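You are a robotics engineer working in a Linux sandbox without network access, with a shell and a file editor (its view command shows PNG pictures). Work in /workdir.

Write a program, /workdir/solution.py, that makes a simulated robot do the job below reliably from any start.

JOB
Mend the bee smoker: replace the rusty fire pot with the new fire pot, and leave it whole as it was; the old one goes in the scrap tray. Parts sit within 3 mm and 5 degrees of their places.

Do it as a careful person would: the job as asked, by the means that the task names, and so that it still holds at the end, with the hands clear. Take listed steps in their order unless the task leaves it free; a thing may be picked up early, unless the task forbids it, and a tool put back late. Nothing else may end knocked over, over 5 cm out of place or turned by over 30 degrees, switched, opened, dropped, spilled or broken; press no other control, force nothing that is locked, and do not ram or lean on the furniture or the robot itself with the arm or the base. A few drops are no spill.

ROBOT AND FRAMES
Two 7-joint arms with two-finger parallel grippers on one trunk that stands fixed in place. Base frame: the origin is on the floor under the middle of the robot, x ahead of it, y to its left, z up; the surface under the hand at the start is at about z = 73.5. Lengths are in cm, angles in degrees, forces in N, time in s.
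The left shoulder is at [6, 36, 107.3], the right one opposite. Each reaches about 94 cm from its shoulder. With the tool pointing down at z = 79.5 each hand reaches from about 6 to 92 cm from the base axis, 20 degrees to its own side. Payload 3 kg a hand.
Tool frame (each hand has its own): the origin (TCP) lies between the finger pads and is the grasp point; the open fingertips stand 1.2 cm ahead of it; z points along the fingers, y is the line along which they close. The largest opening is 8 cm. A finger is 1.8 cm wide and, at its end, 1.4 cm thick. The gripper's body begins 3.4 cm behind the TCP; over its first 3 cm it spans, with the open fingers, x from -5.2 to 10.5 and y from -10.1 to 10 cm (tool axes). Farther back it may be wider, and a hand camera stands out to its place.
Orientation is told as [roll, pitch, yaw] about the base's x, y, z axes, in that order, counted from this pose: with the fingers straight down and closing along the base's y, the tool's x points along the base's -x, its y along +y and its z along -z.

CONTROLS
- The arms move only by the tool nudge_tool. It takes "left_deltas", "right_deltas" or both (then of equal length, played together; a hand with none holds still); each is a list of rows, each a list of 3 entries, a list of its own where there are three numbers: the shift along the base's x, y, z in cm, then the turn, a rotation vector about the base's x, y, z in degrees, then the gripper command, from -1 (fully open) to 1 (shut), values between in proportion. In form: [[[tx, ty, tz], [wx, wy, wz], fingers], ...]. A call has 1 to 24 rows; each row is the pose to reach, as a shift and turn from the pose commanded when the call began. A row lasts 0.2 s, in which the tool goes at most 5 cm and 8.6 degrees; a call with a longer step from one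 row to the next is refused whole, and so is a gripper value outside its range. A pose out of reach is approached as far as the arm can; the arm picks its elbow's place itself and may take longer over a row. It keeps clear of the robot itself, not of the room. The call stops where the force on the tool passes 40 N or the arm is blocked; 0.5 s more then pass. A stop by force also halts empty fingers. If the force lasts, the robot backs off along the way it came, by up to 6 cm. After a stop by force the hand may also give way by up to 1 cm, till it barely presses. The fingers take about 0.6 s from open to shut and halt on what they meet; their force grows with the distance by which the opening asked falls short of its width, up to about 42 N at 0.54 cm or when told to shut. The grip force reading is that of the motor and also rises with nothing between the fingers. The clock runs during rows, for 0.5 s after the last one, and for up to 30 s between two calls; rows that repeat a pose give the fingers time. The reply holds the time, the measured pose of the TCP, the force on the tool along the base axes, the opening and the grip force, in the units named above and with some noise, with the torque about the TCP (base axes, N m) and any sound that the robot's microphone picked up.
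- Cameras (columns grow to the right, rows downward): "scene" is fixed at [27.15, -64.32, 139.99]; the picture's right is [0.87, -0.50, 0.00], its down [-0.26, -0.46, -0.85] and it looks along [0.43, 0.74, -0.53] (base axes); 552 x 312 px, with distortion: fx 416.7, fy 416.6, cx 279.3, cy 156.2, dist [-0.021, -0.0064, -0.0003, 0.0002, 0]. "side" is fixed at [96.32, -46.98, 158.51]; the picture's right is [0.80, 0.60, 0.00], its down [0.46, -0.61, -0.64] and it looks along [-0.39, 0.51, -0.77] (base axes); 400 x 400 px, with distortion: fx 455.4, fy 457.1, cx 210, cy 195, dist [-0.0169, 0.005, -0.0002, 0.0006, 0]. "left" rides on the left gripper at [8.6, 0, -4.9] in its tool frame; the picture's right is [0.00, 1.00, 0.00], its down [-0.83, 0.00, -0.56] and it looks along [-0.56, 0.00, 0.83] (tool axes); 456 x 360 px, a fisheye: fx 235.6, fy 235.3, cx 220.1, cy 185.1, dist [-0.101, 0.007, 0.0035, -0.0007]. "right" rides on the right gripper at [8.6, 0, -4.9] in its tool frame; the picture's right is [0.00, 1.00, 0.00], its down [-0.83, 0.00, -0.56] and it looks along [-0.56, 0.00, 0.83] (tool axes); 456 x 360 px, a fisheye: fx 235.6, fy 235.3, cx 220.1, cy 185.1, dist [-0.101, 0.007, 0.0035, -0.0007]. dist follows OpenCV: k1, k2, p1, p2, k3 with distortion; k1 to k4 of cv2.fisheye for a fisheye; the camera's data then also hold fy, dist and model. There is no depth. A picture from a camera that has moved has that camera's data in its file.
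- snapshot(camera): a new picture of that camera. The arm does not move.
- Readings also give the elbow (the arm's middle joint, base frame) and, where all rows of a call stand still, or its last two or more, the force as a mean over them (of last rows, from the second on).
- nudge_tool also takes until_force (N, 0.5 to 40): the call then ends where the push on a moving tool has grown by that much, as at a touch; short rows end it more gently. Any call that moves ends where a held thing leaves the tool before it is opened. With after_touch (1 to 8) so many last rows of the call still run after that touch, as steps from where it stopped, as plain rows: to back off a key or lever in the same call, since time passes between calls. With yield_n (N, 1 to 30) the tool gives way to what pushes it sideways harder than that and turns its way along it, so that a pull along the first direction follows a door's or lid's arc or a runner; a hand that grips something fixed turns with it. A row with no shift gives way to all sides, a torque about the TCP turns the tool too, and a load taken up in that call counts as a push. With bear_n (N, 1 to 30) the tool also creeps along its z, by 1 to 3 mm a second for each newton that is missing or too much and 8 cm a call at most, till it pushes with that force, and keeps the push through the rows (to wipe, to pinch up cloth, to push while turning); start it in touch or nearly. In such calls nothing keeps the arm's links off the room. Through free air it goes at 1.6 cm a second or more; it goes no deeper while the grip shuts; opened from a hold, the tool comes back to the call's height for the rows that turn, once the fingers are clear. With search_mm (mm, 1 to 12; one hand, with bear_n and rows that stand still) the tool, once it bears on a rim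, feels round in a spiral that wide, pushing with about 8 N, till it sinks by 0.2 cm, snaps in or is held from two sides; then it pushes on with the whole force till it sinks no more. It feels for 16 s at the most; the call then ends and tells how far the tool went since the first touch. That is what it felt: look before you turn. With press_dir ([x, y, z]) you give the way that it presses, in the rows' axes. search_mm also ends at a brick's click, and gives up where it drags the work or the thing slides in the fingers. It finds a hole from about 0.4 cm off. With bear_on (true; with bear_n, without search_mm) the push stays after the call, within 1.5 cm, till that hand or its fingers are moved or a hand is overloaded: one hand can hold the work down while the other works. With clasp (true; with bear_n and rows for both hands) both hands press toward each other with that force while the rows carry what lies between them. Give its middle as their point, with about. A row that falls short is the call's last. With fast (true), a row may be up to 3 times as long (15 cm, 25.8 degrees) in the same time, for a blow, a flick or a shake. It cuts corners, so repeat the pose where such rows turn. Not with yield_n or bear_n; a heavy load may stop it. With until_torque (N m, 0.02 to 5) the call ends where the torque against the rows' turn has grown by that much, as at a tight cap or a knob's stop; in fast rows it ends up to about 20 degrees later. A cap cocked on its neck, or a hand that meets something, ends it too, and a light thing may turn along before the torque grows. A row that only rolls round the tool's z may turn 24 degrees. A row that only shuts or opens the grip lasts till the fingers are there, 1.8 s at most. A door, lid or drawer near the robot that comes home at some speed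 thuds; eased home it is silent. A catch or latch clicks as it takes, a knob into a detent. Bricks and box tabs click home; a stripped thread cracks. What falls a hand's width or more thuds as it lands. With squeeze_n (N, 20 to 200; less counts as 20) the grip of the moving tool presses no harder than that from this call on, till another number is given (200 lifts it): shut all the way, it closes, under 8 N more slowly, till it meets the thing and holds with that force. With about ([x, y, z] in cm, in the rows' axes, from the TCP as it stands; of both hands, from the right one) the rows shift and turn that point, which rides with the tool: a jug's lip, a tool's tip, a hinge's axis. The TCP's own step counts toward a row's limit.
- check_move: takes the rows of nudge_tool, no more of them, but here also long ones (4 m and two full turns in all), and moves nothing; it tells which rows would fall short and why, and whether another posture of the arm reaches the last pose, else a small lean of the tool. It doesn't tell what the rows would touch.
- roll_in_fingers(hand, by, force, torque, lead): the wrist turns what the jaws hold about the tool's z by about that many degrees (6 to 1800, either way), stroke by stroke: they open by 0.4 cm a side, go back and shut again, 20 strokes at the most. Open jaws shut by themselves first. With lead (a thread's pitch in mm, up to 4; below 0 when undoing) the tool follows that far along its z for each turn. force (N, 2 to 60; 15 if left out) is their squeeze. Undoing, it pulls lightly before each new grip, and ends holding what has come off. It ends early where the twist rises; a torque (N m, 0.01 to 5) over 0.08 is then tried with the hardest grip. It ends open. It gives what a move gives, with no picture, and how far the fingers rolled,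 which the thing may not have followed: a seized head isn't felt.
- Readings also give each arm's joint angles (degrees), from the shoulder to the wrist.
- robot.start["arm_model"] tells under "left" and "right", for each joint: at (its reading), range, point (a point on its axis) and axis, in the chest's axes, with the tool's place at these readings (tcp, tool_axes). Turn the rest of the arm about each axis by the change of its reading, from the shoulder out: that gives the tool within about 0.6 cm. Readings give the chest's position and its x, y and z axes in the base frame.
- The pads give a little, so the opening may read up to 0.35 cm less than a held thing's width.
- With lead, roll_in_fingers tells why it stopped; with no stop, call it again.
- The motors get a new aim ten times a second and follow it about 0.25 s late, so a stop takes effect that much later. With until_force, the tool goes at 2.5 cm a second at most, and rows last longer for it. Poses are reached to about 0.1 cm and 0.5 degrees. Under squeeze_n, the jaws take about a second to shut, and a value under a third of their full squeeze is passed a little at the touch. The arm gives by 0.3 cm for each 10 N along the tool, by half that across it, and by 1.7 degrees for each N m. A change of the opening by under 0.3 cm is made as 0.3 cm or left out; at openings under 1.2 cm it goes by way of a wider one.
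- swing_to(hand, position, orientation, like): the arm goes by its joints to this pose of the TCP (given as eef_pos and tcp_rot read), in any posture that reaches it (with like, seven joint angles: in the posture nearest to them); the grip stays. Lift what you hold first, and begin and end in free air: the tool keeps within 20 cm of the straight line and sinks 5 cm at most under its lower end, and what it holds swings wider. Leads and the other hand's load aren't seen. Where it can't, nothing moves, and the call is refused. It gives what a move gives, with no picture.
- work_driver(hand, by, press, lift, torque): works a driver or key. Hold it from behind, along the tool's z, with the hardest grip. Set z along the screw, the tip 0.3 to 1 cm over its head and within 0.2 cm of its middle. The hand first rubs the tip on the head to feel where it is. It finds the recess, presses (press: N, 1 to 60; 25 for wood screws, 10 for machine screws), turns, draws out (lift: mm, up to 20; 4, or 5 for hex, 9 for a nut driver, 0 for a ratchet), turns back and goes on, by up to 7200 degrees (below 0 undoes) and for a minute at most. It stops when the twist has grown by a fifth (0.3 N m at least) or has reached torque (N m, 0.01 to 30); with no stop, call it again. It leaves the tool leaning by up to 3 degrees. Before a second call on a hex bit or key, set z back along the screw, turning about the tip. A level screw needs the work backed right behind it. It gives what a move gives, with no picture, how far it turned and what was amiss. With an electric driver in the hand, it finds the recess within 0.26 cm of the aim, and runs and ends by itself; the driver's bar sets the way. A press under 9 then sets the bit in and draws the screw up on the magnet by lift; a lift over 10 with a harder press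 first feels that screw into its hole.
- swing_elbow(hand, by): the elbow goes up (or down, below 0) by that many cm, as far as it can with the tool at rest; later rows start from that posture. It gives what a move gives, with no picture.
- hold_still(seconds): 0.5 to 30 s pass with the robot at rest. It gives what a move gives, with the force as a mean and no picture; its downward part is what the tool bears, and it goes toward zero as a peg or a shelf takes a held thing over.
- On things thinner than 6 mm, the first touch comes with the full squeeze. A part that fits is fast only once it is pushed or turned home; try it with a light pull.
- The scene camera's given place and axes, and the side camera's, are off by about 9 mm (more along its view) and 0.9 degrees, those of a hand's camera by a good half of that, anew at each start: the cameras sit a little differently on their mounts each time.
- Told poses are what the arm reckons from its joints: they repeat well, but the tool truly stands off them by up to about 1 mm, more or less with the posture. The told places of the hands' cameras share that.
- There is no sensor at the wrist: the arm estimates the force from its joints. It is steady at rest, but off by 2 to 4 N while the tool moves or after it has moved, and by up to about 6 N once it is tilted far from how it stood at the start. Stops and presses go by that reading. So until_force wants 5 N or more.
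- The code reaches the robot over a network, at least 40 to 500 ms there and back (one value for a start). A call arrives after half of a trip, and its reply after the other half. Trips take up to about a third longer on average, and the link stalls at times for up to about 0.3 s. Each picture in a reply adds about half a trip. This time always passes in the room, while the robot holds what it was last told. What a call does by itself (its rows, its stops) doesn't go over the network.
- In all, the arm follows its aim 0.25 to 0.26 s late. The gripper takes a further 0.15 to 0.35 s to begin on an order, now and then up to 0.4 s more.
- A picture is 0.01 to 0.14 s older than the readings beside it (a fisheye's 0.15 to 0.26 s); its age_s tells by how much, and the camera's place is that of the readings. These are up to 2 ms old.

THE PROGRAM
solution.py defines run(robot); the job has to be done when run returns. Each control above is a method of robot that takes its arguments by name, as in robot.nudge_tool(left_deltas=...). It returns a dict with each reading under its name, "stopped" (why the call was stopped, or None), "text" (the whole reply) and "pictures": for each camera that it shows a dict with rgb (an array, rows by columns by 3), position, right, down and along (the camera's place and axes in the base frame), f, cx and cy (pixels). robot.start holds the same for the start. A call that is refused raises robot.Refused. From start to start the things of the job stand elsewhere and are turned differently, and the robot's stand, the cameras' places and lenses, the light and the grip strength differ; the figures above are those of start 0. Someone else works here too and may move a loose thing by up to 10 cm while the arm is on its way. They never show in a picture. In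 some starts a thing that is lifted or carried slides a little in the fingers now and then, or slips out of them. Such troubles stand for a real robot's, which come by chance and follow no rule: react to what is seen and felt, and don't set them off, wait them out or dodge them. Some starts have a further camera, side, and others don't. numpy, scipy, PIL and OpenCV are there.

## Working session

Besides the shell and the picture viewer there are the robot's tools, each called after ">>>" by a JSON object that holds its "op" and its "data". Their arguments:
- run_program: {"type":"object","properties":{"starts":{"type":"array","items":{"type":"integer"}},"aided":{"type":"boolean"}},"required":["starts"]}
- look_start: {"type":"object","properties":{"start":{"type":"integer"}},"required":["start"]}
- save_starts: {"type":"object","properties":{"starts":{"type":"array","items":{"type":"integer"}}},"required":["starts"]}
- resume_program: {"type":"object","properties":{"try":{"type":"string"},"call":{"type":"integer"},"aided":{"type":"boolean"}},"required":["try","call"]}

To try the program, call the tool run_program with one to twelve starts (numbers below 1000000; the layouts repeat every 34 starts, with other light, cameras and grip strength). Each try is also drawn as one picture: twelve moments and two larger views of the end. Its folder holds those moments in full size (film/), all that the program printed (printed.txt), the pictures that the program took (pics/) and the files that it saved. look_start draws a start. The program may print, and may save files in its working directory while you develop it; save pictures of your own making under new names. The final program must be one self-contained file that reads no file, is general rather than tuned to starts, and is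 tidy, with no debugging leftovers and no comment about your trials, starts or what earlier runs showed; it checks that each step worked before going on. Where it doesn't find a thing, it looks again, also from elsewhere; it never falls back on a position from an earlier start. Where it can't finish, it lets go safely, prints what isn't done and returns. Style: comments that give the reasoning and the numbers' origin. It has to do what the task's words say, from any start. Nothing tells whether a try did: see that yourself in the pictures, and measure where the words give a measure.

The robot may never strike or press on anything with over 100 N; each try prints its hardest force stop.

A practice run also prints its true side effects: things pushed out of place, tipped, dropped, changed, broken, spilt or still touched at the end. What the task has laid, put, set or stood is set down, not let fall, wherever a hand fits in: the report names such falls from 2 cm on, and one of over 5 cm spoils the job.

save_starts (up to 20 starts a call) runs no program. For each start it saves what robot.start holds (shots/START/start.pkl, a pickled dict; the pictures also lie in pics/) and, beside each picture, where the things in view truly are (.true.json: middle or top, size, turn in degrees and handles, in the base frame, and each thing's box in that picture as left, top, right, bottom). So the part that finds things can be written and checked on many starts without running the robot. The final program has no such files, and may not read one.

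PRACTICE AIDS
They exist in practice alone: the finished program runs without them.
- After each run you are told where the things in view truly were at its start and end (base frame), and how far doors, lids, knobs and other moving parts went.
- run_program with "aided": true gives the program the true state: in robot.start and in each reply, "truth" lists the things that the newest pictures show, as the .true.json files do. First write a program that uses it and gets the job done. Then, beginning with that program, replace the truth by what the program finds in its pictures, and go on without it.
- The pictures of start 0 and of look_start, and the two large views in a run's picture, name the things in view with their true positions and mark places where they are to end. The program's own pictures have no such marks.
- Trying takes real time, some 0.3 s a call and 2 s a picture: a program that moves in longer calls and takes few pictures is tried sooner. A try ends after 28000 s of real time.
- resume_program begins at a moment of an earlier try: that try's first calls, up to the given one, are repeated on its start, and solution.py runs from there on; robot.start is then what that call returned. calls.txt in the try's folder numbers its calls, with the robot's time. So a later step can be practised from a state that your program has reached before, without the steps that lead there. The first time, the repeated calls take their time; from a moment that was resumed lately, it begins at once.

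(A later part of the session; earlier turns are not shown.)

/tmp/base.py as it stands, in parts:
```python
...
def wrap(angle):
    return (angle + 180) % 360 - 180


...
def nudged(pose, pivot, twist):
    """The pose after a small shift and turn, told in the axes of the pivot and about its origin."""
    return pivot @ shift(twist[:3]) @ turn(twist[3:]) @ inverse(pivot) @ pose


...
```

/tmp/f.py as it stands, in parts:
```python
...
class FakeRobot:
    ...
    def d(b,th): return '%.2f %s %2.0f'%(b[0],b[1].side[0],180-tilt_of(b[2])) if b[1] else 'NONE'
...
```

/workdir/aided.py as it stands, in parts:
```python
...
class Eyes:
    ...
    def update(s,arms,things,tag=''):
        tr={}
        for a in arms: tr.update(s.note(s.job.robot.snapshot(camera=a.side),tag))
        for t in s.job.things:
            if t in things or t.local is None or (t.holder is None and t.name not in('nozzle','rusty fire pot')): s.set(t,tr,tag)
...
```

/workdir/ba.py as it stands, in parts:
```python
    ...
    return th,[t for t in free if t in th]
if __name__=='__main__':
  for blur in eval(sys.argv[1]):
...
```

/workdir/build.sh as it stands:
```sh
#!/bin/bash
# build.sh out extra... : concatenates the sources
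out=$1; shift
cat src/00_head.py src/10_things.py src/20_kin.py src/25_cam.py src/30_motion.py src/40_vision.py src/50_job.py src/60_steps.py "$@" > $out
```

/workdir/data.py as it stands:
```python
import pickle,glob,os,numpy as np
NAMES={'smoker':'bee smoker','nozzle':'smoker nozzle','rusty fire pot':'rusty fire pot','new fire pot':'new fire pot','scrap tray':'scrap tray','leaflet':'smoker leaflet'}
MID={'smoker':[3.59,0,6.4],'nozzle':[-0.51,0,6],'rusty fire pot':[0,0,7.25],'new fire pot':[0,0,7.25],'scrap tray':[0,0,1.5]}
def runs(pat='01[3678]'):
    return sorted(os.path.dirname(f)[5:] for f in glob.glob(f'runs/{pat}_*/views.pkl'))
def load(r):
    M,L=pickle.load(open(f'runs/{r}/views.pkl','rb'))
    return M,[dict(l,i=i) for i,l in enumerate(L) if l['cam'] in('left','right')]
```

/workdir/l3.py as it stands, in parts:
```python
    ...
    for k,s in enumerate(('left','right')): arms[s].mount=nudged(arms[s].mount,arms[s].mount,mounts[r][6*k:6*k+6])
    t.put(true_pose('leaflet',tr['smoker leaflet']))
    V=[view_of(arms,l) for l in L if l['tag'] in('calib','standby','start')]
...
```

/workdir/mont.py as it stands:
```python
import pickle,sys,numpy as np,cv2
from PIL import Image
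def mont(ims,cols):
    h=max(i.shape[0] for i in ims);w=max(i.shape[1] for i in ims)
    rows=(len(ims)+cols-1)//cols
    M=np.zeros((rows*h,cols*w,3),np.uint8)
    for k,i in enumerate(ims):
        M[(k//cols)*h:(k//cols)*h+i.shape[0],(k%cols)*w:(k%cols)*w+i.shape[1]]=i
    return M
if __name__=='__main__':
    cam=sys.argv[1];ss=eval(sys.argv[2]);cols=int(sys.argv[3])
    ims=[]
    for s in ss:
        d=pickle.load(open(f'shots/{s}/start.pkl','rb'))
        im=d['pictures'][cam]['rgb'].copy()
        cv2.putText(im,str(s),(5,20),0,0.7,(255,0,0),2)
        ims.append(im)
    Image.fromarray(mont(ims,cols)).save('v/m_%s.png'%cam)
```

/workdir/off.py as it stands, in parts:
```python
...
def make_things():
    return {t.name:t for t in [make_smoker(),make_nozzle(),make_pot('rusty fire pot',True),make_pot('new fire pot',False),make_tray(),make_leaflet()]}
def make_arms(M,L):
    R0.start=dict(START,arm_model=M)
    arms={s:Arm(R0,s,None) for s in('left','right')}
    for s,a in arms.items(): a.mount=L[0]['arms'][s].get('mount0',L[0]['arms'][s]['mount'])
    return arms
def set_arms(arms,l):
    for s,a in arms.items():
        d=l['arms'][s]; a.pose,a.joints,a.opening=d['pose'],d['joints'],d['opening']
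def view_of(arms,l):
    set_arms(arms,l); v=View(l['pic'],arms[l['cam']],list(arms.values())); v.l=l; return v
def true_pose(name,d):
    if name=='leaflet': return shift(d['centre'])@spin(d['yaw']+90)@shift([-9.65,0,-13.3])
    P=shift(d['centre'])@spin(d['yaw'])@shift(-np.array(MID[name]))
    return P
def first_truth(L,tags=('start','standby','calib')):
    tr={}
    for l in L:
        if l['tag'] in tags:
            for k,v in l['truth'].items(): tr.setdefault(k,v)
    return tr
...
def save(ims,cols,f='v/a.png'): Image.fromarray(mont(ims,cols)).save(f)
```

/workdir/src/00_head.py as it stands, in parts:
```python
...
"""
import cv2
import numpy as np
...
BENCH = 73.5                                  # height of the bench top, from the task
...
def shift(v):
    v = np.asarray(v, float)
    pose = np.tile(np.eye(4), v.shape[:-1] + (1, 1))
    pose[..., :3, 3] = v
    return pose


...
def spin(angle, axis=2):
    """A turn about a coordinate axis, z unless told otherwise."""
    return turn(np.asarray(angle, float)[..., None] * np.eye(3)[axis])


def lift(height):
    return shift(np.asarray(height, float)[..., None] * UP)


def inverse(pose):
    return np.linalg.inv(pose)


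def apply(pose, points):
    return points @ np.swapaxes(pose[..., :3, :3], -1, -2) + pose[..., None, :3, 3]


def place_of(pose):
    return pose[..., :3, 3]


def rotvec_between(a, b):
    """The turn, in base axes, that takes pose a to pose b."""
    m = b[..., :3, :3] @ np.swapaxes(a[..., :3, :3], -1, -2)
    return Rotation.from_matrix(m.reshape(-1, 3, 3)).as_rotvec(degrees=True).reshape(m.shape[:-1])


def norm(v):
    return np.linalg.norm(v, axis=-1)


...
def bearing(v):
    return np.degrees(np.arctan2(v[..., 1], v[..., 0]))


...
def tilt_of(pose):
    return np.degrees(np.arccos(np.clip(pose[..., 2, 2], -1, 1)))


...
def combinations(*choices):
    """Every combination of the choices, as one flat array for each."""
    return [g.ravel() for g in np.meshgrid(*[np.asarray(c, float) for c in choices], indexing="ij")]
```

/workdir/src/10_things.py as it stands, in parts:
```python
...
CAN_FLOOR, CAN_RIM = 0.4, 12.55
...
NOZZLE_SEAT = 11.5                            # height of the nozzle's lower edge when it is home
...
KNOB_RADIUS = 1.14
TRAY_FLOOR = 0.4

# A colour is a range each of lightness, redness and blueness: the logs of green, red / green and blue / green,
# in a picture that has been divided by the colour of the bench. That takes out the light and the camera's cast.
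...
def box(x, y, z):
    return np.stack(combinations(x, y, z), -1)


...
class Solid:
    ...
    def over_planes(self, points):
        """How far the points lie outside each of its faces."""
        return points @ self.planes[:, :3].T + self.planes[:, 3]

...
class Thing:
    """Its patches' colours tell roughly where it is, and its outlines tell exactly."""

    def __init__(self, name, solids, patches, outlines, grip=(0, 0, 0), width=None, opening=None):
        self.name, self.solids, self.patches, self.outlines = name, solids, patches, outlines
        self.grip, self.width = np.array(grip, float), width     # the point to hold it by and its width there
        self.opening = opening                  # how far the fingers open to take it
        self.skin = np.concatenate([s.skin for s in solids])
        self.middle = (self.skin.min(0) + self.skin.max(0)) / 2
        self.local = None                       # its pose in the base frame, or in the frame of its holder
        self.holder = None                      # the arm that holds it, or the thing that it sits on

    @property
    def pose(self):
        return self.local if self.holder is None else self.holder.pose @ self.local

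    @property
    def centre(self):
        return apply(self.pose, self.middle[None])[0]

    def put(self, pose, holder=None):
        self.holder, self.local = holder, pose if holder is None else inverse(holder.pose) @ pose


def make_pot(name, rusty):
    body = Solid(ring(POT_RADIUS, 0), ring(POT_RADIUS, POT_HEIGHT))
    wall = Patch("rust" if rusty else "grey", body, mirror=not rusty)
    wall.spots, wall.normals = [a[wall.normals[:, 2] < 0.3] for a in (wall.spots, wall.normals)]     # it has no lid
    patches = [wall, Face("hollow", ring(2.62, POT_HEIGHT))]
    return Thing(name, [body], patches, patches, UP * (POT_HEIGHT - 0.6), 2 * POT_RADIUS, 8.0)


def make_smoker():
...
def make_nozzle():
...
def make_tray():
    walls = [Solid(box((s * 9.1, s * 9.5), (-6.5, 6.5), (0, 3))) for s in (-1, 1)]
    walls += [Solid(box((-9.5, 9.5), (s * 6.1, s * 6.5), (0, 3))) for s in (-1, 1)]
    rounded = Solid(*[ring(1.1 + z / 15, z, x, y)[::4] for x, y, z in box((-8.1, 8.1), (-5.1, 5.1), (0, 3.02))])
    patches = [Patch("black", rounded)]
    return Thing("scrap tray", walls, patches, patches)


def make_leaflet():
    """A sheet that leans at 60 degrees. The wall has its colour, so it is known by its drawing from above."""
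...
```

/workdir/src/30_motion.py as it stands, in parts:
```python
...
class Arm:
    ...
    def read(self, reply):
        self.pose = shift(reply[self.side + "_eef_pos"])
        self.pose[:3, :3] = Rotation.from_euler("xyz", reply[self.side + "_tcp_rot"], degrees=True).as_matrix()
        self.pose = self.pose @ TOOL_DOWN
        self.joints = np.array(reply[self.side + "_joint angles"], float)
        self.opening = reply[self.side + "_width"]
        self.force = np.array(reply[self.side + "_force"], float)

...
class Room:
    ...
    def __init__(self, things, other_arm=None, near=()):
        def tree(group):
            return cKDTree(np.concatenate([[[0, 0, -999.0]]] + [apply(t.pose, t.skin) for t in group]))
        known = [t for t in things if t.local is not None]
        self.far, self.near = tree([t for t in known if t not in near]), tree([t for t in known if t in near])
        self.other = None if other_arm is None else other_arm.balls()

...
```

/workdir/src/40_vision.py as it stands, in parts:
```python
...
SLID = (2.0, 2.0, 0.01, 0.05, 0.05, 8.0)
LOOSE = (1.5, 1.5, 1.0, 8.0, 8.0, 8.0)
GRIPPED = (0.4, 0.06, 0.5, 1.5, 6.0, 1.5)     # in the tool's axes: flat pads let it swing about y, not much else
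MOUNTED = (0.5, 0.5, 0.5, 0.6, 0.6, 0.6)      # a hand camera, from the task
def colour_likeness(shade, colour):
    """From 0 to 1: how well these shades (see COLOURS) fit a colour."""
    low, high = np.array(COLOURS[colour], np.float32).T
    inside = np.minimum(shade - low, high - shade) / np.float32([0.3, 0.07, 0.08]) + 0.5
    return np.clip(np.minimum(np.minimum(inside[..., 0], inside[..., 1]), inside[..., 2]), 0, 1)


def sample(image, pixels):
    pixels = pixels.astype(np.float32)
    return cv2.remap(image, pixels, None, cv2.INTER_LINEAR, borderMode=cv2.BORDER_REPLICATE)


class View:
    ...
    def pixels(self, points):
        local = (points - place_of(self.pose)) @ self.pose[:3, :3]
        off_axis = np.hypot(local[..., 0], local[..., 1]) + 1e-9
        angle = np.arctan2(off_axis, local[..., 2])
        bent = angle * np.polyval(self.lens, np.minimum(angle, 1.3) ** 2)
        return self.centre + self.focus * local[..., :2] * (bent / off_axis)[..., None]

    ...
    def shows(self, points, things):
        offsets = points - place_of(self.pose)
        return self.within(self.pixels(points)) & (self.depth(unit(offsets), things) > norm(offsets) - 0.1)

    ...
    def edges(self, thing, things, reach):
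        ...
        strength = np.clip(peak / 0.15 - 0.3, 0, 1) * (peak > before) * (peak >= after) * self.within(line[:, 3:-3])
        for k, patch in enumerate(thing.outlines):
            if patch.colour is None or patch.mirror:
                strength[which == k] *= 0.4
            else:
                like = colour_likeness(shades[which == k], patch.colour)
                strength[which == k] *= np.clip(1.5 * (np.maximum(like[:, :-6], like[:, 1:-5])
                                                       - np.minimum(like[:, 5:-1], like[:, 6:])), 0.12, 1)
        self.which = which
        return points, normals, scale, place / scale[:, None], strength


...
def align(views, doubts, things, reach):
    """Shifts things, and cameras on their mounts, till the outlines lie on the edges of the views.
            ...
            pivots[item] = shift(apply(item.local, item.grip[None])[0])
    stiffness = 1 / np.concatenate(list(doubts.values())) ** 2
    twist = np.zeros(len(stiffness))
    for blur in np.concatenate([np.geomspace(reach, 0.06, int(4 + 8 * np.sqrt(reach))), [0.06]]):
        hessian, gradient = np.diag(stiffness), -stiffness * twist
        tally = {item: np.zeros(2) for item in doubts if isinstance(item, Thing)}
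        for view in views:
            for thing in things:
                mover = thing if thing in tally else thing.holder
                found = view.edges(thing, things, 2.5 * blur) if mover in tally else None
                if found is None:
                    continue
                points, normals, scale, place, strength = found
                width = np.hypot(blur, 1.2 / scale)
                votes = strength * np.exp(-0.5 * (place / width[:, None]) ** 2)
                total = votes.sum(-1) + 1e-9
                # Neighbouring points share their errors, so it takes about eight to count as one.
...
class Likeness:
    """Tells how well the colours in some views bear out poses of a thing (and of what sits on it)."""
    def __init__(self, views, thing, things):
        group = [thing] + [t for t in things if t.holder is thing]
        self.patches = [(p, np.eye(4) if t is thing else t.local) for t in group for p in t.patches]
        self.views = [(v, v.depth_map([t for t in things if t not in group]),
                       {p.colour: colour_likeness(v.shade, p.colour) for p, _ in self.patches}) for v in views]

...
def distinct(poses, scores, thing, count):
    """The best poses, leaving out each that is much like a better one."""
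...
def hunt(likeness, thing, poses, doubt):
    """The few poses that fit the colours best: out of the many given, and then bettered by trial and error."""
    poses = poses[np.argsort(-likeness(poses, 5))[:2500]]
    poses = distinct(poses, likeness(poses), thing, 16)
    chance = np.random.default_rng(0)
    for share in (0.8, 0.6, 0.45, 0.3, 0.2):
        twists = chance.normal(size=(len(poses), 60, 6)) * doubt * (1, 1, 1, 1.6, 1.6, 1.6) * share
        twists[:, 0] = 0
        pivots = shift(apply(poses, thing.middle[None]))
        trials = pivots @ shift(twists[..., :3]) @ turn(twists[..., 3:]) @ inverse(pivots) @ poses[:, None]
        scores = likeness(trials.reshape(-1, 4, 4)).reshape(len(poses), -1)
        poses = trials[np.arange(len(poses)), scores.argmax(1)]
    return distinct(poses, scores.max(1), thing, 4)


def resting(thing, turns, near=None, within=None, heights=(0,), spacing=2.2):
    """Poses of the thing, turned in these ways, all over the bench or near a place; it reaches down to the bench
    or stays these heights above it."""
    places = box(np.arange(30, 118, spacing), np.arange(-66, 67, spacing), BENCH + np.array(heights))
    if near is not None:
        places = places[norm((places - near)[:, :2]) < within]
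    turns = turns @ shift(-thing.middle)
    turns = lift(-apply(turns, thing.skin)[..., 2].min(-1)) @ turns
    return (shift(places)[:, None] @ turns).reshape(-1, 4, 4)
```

```bash
cd /workdir && python3 - <<'E'
s=open('src/10_things.py').read()
s=s.replace('''        self.local = None                       # its pose in the base frame, or in the frame of its holder
        self.holder = None                      # the arm that holds it, or the thing that it sits on
''','''        self.local = NOWHERE                    # its pose in the base frame, or in the frame of its holder
        self.holder = None                      # the arm that holds it, or the thing that it sits in or on
        self.fast = False                       # whether it is snapped onto that thing
''').replace('''    def put(self, pose, holder=None):
        self.holder, self.local = holder, pose if holder is None else inverse(holder.pose) @ pose
''','''    @property
    def lost(self):
        return self.pose[2, 3] < 0

    @property
    def upright(self):
        return tilt_of(self.pose) < 1

    def put(self, pose, holder=None, fast=False):
        self.holder, self.fast, self.local = holder, fast, pose if holder is None else inverse(holder.pose) @ pose
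''').replace('''TRAY_FLOOR = 0.4
''','''TRAY_FLOOR = 0.4
NOWHERE = lift(-500)                          # the pose of a thing not found yet: out of sight and out of the way
''')
open('src/10_things.py','w').write(s)
s=open('src/40_vision.py').read()
s=s.replace("        self.which = which\n","")
s=s.replace("mover = thing if thing in tally else thing.holder","mover = thing.holder if thing.fast else thing")
s=s.replace('''        self.patches = [(p, np.eye(4) if t is thing else t.local) for t in group for p in t.patches]
''','''        self.patches = [(p, np.eye(4)) for p in thing.patches]
        self.patches += [(p, t.local) for t in group[1:] if t.fast for p in t.patches]
''')
a=s.index('def resting')
s=s[:a]+'''def resting(thing, turns, near, within, height=0, spacing=2.2):
    """Poses of the thing, turned in these ways, round a place; its lowest point is this high over the bench."""
    places = box(np.arange(30, 118, spacing), np.arange(-66, 67, spacing), [BENCH + height])
    places = places[norm((places - near)[:, :2]) < within]
    turns = turns @ shift(-thing.middle)
    turns = lift(-apply(turns, thing.skin)[..., 2].min(-1)) @ turns
    return (shift(places)[:, None] @ turns).reshape(-1, 4, 4)


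def turns_of(headings, tilts=(0,), rolls=(0,)):
    heading, tilt, roll = combinations(headings, tilts, rolls)
    return spin(heading) @ spin(tilt, axis=1) @ spin(roll)
'''
open('src/40_vision.py','w').write(s)
s=open('src/30_motion.py').read()
s=s.replace('''            return cKDTree(np.concatenate([[[0, 0, -999.0]]] + [apply(t.pose, t.skin) for t in group]))
        known = [t for t in things if t.local is not None]
        self.far, self.near = tree([t for t in known if t not in near]), tree([t for t in known if t in near])
''','''            return cKDTree(np.concatenate([[place_of(NOWHERE)]] + [apply(t.pose, t.skin) for t in group]))
        self.far, self.near = tree([t for t in things if t not in near]), tree([t for t in things if t in near])
''')
open('src/30_motion.py','w').write(s)
E
cat > src/45_eyes.py <<'E'
# ---------------------------------------------------------------- knowing where the things are

BENCH_MIDDLE = np.array([68.0, 0.0, BENCH])   # the middle of what both arms reach
Fit = namedtuple("Fit", "merit share seen local")


class Scene:
    """The things of the job, with their poses kept up to date from pictures."""

    def __init__(self):
        self.smoker, self.nozzle, self.tray, self.leaflet = make_smoker(), make_nozzle(), make_tray(), make_leaflet()
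        self.old_pot, self.new_pot = make_pot("rusty fire pot", True), make_pot("new fire pot", False)
        self.things = [self.smoker, self.leaflet, self.tray, self.nozzle, self.old_pot, self.new_pot]
        self.nozzle.put(NOWHERE @ lift(NOZZLE_SEAT), self.smoker, fast=True)
        self.old_pot.put(NOWHERE @ lift(CAN_FLOOR), self.smoker)
        self.bench = None

    def map_bench(self, views):
        """Notes the places where there is no bare bench: beyond its edges, or under things that are not modelled."""
        grid = box(np.arange(24, 110, 2), np.arange(-60, 61, 2), [BENCH])
        votes = sum(view.shows(grid, self.things) * (
            colour_likeness(sample(view.shade, view.pixels(grid)[None])[0], "bench") - 0.25) for view in views)
        covered = cKDTree(np.concatenate([apply(t.pose, t.skin)[:, :2] for t in self.things])).query(grid[:, :2])[0] < 3
        bare = ndimage.median_filter(((votes > 0) | covered).reshape(43, 61), 5, mode="constant")   # drops stains
        self.bench = cKDTree(grid[~bare.ravel(), :2])

    def in_can(self, thing):
        spot = place_of(inverse(self.smoker.pose) @ thing.pose)
        return norm(spot[:2]) < 2 and spot[2] < 2 and tilt_of(thing.pose) < 10

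    def in_tray(self, thing):
        """Whether all of it is within the tray's walls and it reaches down to the floor."""
        skin = apply(inverse(self.tray.pose) @ thing.pose, thing.skin)
        return (np.abs(skin[:, :2]).max(0) < (9.6, 6.6)).all() and abs(skin[:, 2].min() - TRAY_FLOOR) < 0.8

    def lay(self, thing, pose):
        """Notes a loose thing's pose. If it is about upright and about on a floor, it stands flat on that."""
        thing.put(pose)
        floor = CAN_FLOOR if thing.width and self.in_can(thing) else TRAY_FLOOR if thing.width and self.in_tray(thing) else 0
        if tilt_of(pose) < 10 and pose[2, 3] < BENCH + floor + 1.5:
            pose = shift([*place_of(pose)[:2], BENCH + floor]) @ spin(bearing(pose[:3, 0]))
            thing.put(pose, self.smoker if thing.width and self.in_can(thing) else None)

    def fit(self, views, likeness, thing, start, doubt, reach):
        thing.local = start
        seen, found = align(views, {thing: doubt}, self.things, reach)[thing]
        colour = likeness(thing.pose[None])[0]
        return Fit(found / (seen + 20) + colour / 2, found / max(seen, 1), seen, thing.local)

    def guesses(self, thing, near, within):
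        """The poses in which the thing may have come to rest round a place, as sets with their doubts."""
        all_round = np.arange(0, 360, 30)
        if thing is self.leaflet:                       # it faces the robot
            return [(resting(thing, turns_of(np.arange(-40, 41, 10)), near, within), SLID)]
        if thing.width is None:
            return [(resting(thing, turns_of(all_round), near, within), SLID)]
        if thing is self.nozzle:                        # on its side it rests on the knob, at 103 to 113 degrees
            can = place_of(self.smoker.pose)
            return [(resting(thing, turns_of(all_round), near, within), SLID),
                    (resting(thing, turns_of(all_round, [108], np.arange(-90, 91, 45)), near, within), LOOSE),
                    (resting(thing, turns_of(all_round, [0, 25], all_round), can, 6, CAN_RIM), LOOSE)]
        return [(resting(thing, turns_of([0]), near, within, spacing=1.2), SLID),
                (resting(thing, turns_of(np.arange(0, 360, 20), [90]), near, within), LOOSE)]

    def locate(self, views, thing, near=BENCH_MIDDLE, within=99):
        """Hunts for a loose thing. Gives the best fit, and leaves the thing there."""
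        likeness = Likeness(views, thing, self.things)
        fits = []
        for poses, doubt in self.guesses(thing, near, within):
            poses = hunt(likeness, thing, poses, doubt)
            scores = likeness(poses)
            for pose in poses[scores > scores[0] - 0.25]:
                self.lay(thing, pose)
                thing.put(thing.pose)
                fit = self.fit(views, likeness, thing, thing.local, SLID if thing.upright else LOOSE, 1.2)
                fits.append(fit._replace(merit=fit.merit + 0.05 * thing.upright))     # the simpler story wins a tie
        self.fits = fits
        best = max(fits, key=lambda fit: fit.merit)
        self.lay(thing, best.local)
        return best

    def follow(self, views, thing, closely):
        """Measures the thing from where it was: first as if untouched, then as if it had shifted."""
        likeness, start = Likeness(views, thing, self.things), thing.local
        doubt = np.array(GRIPPED if isinstance(thing.holder, Arm) else SLID if thing.upright else LOOSE)
        best = self.fit(views, likeness, thing, start, doubt / 10, 0.25)
        if closely or best.share < 0.6:
            wide = self.fit(views, likeness, thing, start, doubt, 1.2)
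            if wide.merit > best.merit + 0.03:
                best = wide
        thing.local = best.local
        return best
E
sed -i 's#src/40_vision.py#src/40_vision.py src/45_eyes.py#' build.sh
sed -i 's/^import cv2$/from collections import namedtuple\n\nimport cv2/' src/00_head.py
cat > s1.py <<'E'
exec(open('off.py').read())
mounts=pickle.load(open('mounts.pkl','rb')); ims=[]
def survey(r,verbose=True):
    M,L=load(r); arms=make_arms(M,L); S=Scene(); tr=first_truth(L); out=r
    V=[view_of(arms,l) for l in L if l['tag'] in('start','standby')]
    f=S.locate(V,S.smoker); out+=f' first {f.merit:.2f}/{f.share:.2f}'
    V=[view_of(arms,l) for l in L if l['tag'] in('start','standby','calib')]
    mo={a:MOUNTED for a in arms.values()}
    align(V,{S.smoker:SLID,**mo},S.things,1.5)
    for t in (S.leaflet,S.tray,S.new_pot):
        f=S.locate(V,t); o=[g.merit for g in S.fits if norm(place_of(g.local)-place_of(f.local))>3 and (t is not S.tray)]
        out+=f' | {t.name[:7]} {f.merit:.2f}/{f.share:.2f} ({max(o,default=0):.2f})'
    ta=align(V,{S.smoker:SLID,S.tray:SLID,S.new_pot:SLID,S.leaflet:SLID,**mo},S.things,0.4)
    for t in (S.smoker,S.leaflet,S.tray,S.new_pot):
        if NAMES[t.name] in tr:
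            P=true_pose(t.name,tr[NAMES[t.name]]); out+=f' {norm(place_of(P)-place_of(t.pose)):.2f}'
    e=[np.r_[place_of(d),rotvec_between(np.eye(4),d)]-mounts[r][6*k:6*k+6] for k,s in enumerate(('left','right')) for d in [inverse(L[0]['arms'][s]['mount'])@arms[s].mount]]
    out+=f' m{np.abs(e)[:,:3].max():.2f}/{np.abs(e)[:,3:].max():.2f}'
    S.map_bench(V)
    im=np.zeros((220,310,3),np.uint8)
    for x,y in S.bench.data: cv2.circle(im,(int(155-2.5*y),int(280-2.5*x)),3,(255,255,255),-1)
    for t in S.things:
        for x,y,z in apply(t.pose,t.skin)[::9]: cv2.circle(im,(int(155-2.5*y),int(280-2.5*x)),1,(255,100,0),-1)
    ims.append(im)
    return out
for r in runs(sys.argv[1]):
    t0=time.time(); print(survey(r),round(time.time()-t0),flush=True)
save(ims,5,sys.argv[2])
E
export OMP_NUM_THREADS=1 OPENBLAS_NUM_THREADS=1; (python3 s1.py '01[367]' v/b.png > /tmp/a.txt 2>&1 &) ; sleep 2; time python3 s1.py 018 v/a.png > /tmp/b.txt 2>&1; sleep 50; cat /tmp/a.txt /tmp/b.txt
```

```text
013_start0 first 0.92/0.67 | leaflet 0.95/0.62 (0.00) | scrap t 1.25/0.84 (0.00) | new fir 1.11/0.81 (0.83) 0.06 0.11 0.06 0.08 m0.08/0.17 10
013_start9 first 0.91/0.66 | leaflet 0.93/0.62 (0.00) | scrap t 1.16/0.81 (0.00) | new fir 1.14/0.81 (0.75) 0.05 0.04 0.06 0.09 m0.10/0.20 9
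016_start19 first 0.95/0.68 | leaflet 0.99/0.69 (0.00) | scrap t 1.30/0.88 (0.00) | new fir 1.12/0.79 (0.91) 0.06 0.25 0.20 0.10 m0.20/0.31 10
016_start2 first 0.91/0.65 | leaflet 0.89/0.58 (0.00) | scrap t 1.35/0.91 (0.00) | new fir 1.01/0.74 (0.74) 0.03 0.08 0.05 0.06 m0.19/0.33 10
016_start21 first 0.96/0.70 | leaflet 0.83/0.55 (0.00) | scrap t 1.34/0.92 (0.00) | new fir 1.11/0.77 (0.95) 0.16 0.36 0.13 0.13 m0.13/0.16 10
016_start31 first 0.93/0.69 | leaflet 0.93/0.67 (0.00) | scrap t 1.22/0.80 (0.00) | new fir 0.96/0.61 (0.89) 0.14 0.21 43.65 m0.16/0.23 10
016_start32 first 1.10/0.78 | leaflet 0.93/0.63 (0.00) | scrap t 1.33/0.90 (0.00) | new fir 1.18/0.85 (1.08) 0.11 0.17 0.13 0.05 m0.05/0.12 9
016_start33 first 0.90/0.64 | leaflet 0.97/0.63 (0.00) | scrap t 1.30/0.88 (0.00) | new fir 1.03/0.76 (0.83) 0.01 0.19 0.08 0.09 m0.21/0.41 9
017_start1 first 0.84/0.57 | leaflet 0.94/0.64 (0.00) | scrap t 1.18/0.77 (0.00) | new fir 1.05/0.71 (0.98) 0.08 0.13 0.13 m0.09/0.09 10
017_start19 first 0.93/0.67 | leaflet 0.99/0.70 (0.00) | scrap t 1.30/0.88 (0.00) | new fir 1.10/0.78 (0.88) 0.09 0.26 0.23 0.08 m0.23/0.40 10
017_start21 first 0.95/0.70 | leaflet 0.84/0.55 (0.00) | scrap t 1.34/0.92 (0.00) | new fir 1.10/0.78 (0.93) 0.13 0.31 0.07 0.11 m0.14/0.24 10
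017_start3 first 0.79/0.56 | leaflet 0.97/0.64 (0.00) | scrap t 1.30/0.90 (0.00) | new fir 1.07/0.76 (1.01) 0.11 0.05 0.19 0.07 m0.22/0.49 10
017_start4 first 0.94/0.68 | leaflet 0.93/0.58 (0.00) | scrap t 1.08/0.81 (0.00) | new fir 1.07/0.85 (0.67) 0.09 0.21 0.10 0.09 m0.15/0.22 10
017_start5 first 0.86/0.63 | leaflet 0.96/0.65 (0.00) | scrap t 1.35/0.92 (0.00) | new fir 0.93/0.62 (0.89) 0.04 0.14 0.18 48.29 m0.08/0.17 11
018_start10 first 0.99/0.69 | leaflet 0.98/0.67 (0.00) | scrap t 1.36/0.92 (0.00) | new fir 1.11/0.77 (0.86) 0.12 0.04 0.11 m0.14/0.13 9
018_start11 first 0.89/0.62 | leaflet 0.99/0.68 (0.00) | scrap t 1.12/0.79 (0.00) | new fir 1.10/0.78 (0.89) 0.04 0.17 0.11 0.05 m0.09/0.11 9
018_start12 first 1.02/0.74 | leaflet 0.95/0.65 (0.00) | scrap t 1.32/0.88 (0.00) | new fir 1.13/0.84 (0.86) 0.11 0.21 0.03 0.05 m0.17/0.30 10
018_start13 first 0.93/0.67 | leaflet 0.90/0.62 (0.00) | scrap t 1.21/0.80 (0.00) | new fir 1.06/0.79 (0.94) 0.06 0.21 0.02 0.10 m0.12/0.08 9
018_start14 first 0.78/0.54 | leaflet 0.93/0.63 (0.00) | scrap t 1.29/0.89 (0.00) | new fir 1.06/0.75 (0.75) 0.09 0.11 0.15 0.07 m0.22/0.32 10
018_start15 first 0.70/0.47 | leaflet 0.96/0.69 (0.00) | scrap t 1.32/0.90 (0.00) | new fir 1.06/0.77 (0.92) 0.01 0.05 0.07 m0.15/0.24 10
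018_start16 first 0.75/0.52 | leaflet 0.97/0.69 (0.00) | scrap t 1.20/0.84 (0.00) | new fir 1.13/0.80 (0.77) 0.04 0.13 0.09 0.08 m0.20/0.27 9
018_start17 first 0.91/0.68 | leaflet 0.96/0.66 (0.00) | scrap t 1.23/0.81 (0.00) | new fir 1.02/0.75 (0.75) 0.08 0.18 0.16 0.08 m0.16/0.38 10
018_start18 first 1.04/0.77 | leaflet 0.97/0.67 (0.00) | scrap t 1.23/0.81 (0.00) | new fir 1.07/0.76 (0.93) 0.11 0.12 0.08 0.06 m0.24/0.33 11
018_start20 first 0.98/0.71 | leaflet 0.95/0.66 (0.00) | scrap t 1.25/0.85 (0.00) | new fir 1.04/0.78 (0.65) 0.07 0.07 0.05 0.05 m0.13/0.18 10
018_start6 first 1.08/0.76 | leaflet 0.89/0.61 (0.00) | scrap t 1.10/0.73 (0.00) | new fir 1.00/0.77 (0.94) 0.12 0.27 0.19 m0.17/0.36 10
018_start8 first 0.98/0.66 | leaflet 0.81/0.56 (0.00) | scrap t 1.33/0.89 (0.00) | new fir 1.12/0.79 (0.78) 0.12 0.15 0.16 0.11 m0.16/0.20 10
real	1m57.503s
user	1m54.457s
sys	0m2.285s
```

```bash
cd /workdir && cat > s2.py <<'E'
exec(open('off.py').read())
mounts=pickle.load(open('mounts.pkl','rb')); ims=[]
for r in ['016_start32','017_start3','017_start5','016_start31','017_start1']:
    M,L=load(r); arms=make_arms(M,L); S=Scene(); tr=first_truth(L)
    for k,s in enumerate(('left','right')): arms[s].mount=nudged(arms[s].mount,arms[s].mount,mounts[r][6*k:6*k+6])
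    V=[view_of(arms,l) for l in L if l['tag'] in('start','standby','calib')]
    for t in (S.smoker,S.leaflet,S.tray,S.new_pot): S.locate(V,t)
    print(r,tr['new fire pot']['centre'],S.leaflet.pose[:3,3])
    for f in S.fits: print('  ',round(f.merit,2),round(f.share,2),f.seen,apply(f.local,S.new_pot.middle[None])[0],round(tilt_of(f.local)))
E
export OMP_NUM_THREADS=1 OPENBLAS_NUM_THREADS=1; python3 s2.py
```

```text
016_start32 [58.7, -12.1, 80.7] [98.76  6.3  73.5 ]
   1.16 0.84 732.0 [ 58.71 -12.08  80.75] 0
   1.04 0.7 203.0 [104.34  25.05  79.47] 52
   0.85 0.48 309.0 [102.53  10.67  80.14] 63
   1.09 0.73 226.0 [104.08  24.8   79.57] 39
   1.0 0.71 141.0 [104.07   9.83  79.29] 51
017_start3 [75.1, -38.4, 80.7] [90.95 -7.82 73.5 ]
   1.05 0.74 813.0 [ 75.03 -38.32  80.75] 0
   1.0 0.63 323.0 [93.35 10.54 80.32] 52
   0.89 0.55 330.0 [93.08 10.74 79.37] 66
   0.83 0.55 103.0 [95.14  7.71 78.23] 63
   0.78 0.45 288.0 [94.7  -5.52 80.22] 60
017_start5 [84.6, -33.3, 80.7] [91.08 -1.15 73.5 ]
   0.91 0.7 652.0 [ 84.6  -33.32  80.75] 0
   0.51 0.39 464.0 [ 68.46 -17.07  80.75] 0
   0.2 0.11 937.0 [62.83  1.36 80.75] 0
   0.68 0.3 419.0 [93.38  3.37 80.92] 68
   0.88 0.52 298.0 [95.13  2.24 79.97] 46
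   0.78 0.41 294.0 [95.13  0.9  79.93] 54
   0.79 0.45 211.0 [95.7   2.16 79.48] 71
016_start31 [96.9, -31.7, 80.7] [100.67  -4.02  73.5 ]
   0.69 0.6 344.0 [ 71.82 -12.11  81.15] 0
   0.85 0.73 603.0 [ 96.85 -31.67  80.75] 0
   0.21 0.1 924.0 [70.97  6.37 80.75] 0
   0.24 0.16 684.0 [ 92.19 -13.32  80.75] 0
   0.92 0.55 302.0 [105.5   13.48  80.33] 47
   0.81 0.46 262.0 [104.83  -2.21  80.07] 54
   0.75 0.42 198.0 [105.35  -0.36  79.55] 79
   0.64 0.29 288.0 [102.68  12.82  77.63] 87
017_start1 [67.5, -35.1, 80.7] [105.61  -5.79  73.5 ]
   1.05 0.7 844.0 [ 67.45 -35.02  80.74] 0
   0.88 0.5 309.0 [109.04  -3.42  80.16] 50
   0.8 0.43 208.0 [109.02  -0.9   79.31] 67
   0.92 0.58 217.0 [109.11  -2.29  80.15] 67
   0.87 0.54 237.0 [108.2   11.33  80.32] 55
```

View /workdir/v/a.png

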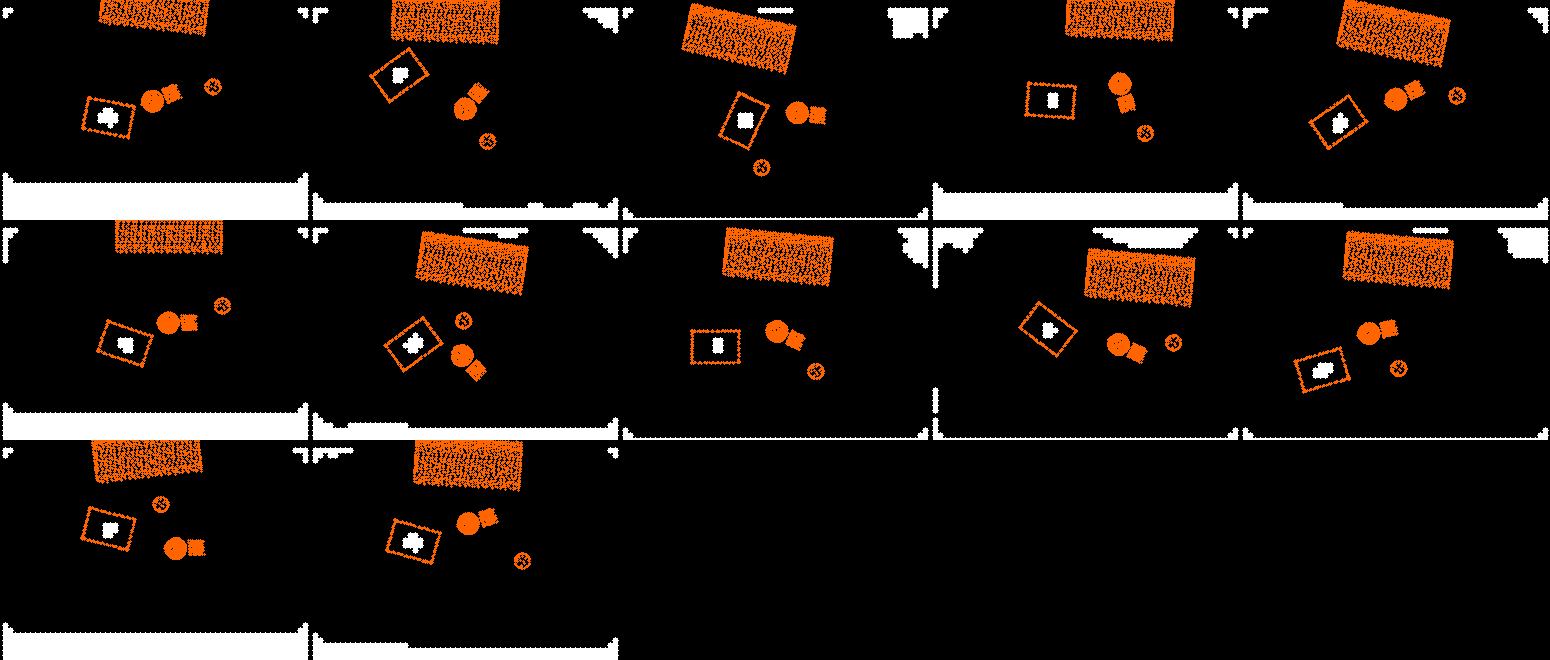

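```bash
cd /workdir && python3 - <<'E'
s=open('src/45_eyes.py').read()
a=s.index('    def guesses'); b=s.index('    def follow')
s=s[:a]+'''    def guesses(self, thing, near, within):
        """The poses in which the thing may have come to rest round a place, as sets with their doubts."""
        all_round = np.arange(0, 360, 30)
        if thing is self.leaflet:                       # it faces the robot
            return [(resting(thing, turns_of(np.arange(-40, 41, 10)), near, within), SLID)]
        if thing.width is None:
            return [(resting(thing, turns_of(all_round), near, within), SLID)]
        if thing is self.nozzle:                        # on its side it rests on the knob, at 103 to 113 degrees
            can = place_of(self.smoker.pose)
            return [(resting(thing, turns_of(all_round), near, within), SLID),
                    (resting(thing, turns_of(all_round, [108], np.arange(-90, 91, 45)), near, within), LOOSE),
                    (resting(thing, turns_of(all_round, [0, 25], all_round), can, 6, CAN_RIM), LOOSE)]
        return [(resting(thing, turns_of([0]), near, within, spacing=1.2), SLID),
                (resting(thing, turns_of(np.arange(0, 360, 20), [90]), near, within), LOOSE)]

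    def overlaps(self, thing, poses):
        """Whether a part would have its middle in another thing or within 2 cm of it; it is thicker than that."""
        middles = apply(poses, thing.middle[None])[:, 0]
        others = [t for t in self.things if thing.width and t is not thing and not t.lost]
        return np.any([np.zeros(len(poses))] + [solid.over_planes(apply(inverse(t.pose), middles)).max(-1) < 2
                                                for t in others for solid in t.solids], 0)

    def locate(self, views, thing, near=BENCH_MIDDLE, within=99, standing=False):
        """Hunts for a loose thing. Gives the best fit, and leaves the thing there."""
        likeness = Likeness(views, thing, self.things)
        starts = []
        for poses, doubt in self.guesses(thing, near, within)[:1 if standing else None]:
            starts += hunt(lambda p, step=1: likeness(p, step) - self.overlaps(thing, p), thing, poses, doubt)
        if thing in (self.old_pot, self.new_pot) and not (self.smoker.lost or standing):
            starts.append(self.smoker.pose @ lift(CAN_FLOOR))
        fits = []
        for pose in starts:
            self.lay(thing, pose)
            thing.put(thing.pose)
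            fit = self.fit(views, likeness, thing, thing.local, SLID if thing.upright else LOOSE, 1.2)
            fits.append(fit._replace(merit=fit.merit + 0.05 * thing.upright))     # the simpler story wins a tie
        self.fits = fits
        best = max(fits, key=lambda fit: fit.merit)
        self.lay(thing, best.local)
        return best

'''+s[b:]
open('src/45_eyes.py','w').write(s)
s=open('src/40_vision.py').read()
s=s.replace('''    return distinct(poses, scores.max(1), thing, 4)
''','''    scores = scores.max(1)
    return list(distinct(poses, np.where(scores > scores.max() - 0.25, scores, -9), thing, 4))
''')
open('src/40_vision.py','w').write(s)
E
cat > f1.py <<'E'
exec(open('off.py').read())
mounts=pickle.load(open('mounts.pkl','rb'))
def groups(L):
    G=[]
    for l in L:
        if G and G[-1][0]['tag']==l['tag'] and G[-1][-1]['cam']!=l['cam'] and len(G[-1])<2 and all(np.allclose(l['arms'][s]['pose'],G[-1][0]['arms'][s]['pose']) for s in l['arms']): G[-1].append(l)
        else: G.append([l])
    return G
def err(t,d):
    e=np.array(d['centre'])-apply(t.pose,np.array([MID[t.name]]))[0]
    yw=0 if 'pot' in t.name else wrap(d['yaw']-bearing(t.pose[:3,0]))
    if t.name=='scrap tray': yw=wrap(2*yw)/2
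    return e,yw,d['tilt']-tilt_of(t.pose)
def setup(r):
    M,L=load(r); arms=make_arms(M,L); S=Scene()
    for k,s in enumerate(('left','right')): arms[s].mount=nudged(arms[s].mount,arms[s].mount,mounts[r][6*k:6*k+6])
    V=[view_of(arms,l) for l in L if l['tag'] in('standby','calib')]
    tr=first_truth(L)
    if 'smoker leaflet' in tr: S.leaflet.put(true_pose('leaflet',tr['smoker leaflet']))
    else: S.locate(V,S.leaflet)
    return L,arms,S
def believe(S,arms,l):
    set_arms(arms,l)
    for t in S.things:
        if t.name in l['things']:
            P,h=l['things'][t.name]; t.put(P,arms[h] if h else None)
if __name__=='__main__':
  R=[]
  for r in runs(sys.argv[1]):
    L,arms,S=setup(r)
    for g in groups(L):
        if g[0]['tag'] in('start','standby','calib','after','rocked'): continue
        V=[view_of(arms,l) for l in g]; believe(S,arms,g[0]); tr={}
        for l in g: tr.update(l['truth'])
        for t in S.things:
            f=S.follow(V,t,True)
            if NAMES[t.name] in tr and t is not S.leaflet:
                e,yw,tl=err(t,tr[NAMES[t.name]])
                R.append((r,g[0]['i'],g[0]['tag'],t.name,t.holder is not None,f.seen,f.share,f.merit,e,yw,tl,min(norm(t.centre-place_of(v.pose)) for v in V)))
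    print(r,flush=True)
  pickle.dump(R,open(sys.argv[2],'wb'))
E
export OMP_NUM_THREADS=1 OPENBLAS_NUM_THREADS=1; (python3 f1.py '016' /tmp/fa.pkl > /tmp/a.txt 2>&1 &) ; sleep 2; time python3 f1.py 018 /tmp/fb.pkl > /tmp/b.txt 2>&1; tail -n 3 /tmp/a.txt /tmp/b.txt
```

```text
==> /tmp/a.txt <==
016_start31
016_start32
016_start33

==> /tmp/b.txt <==
018_start20
018_start6
018_start8
real	2m25.365s
user	2m18.681s
sys	0m6.171s
```

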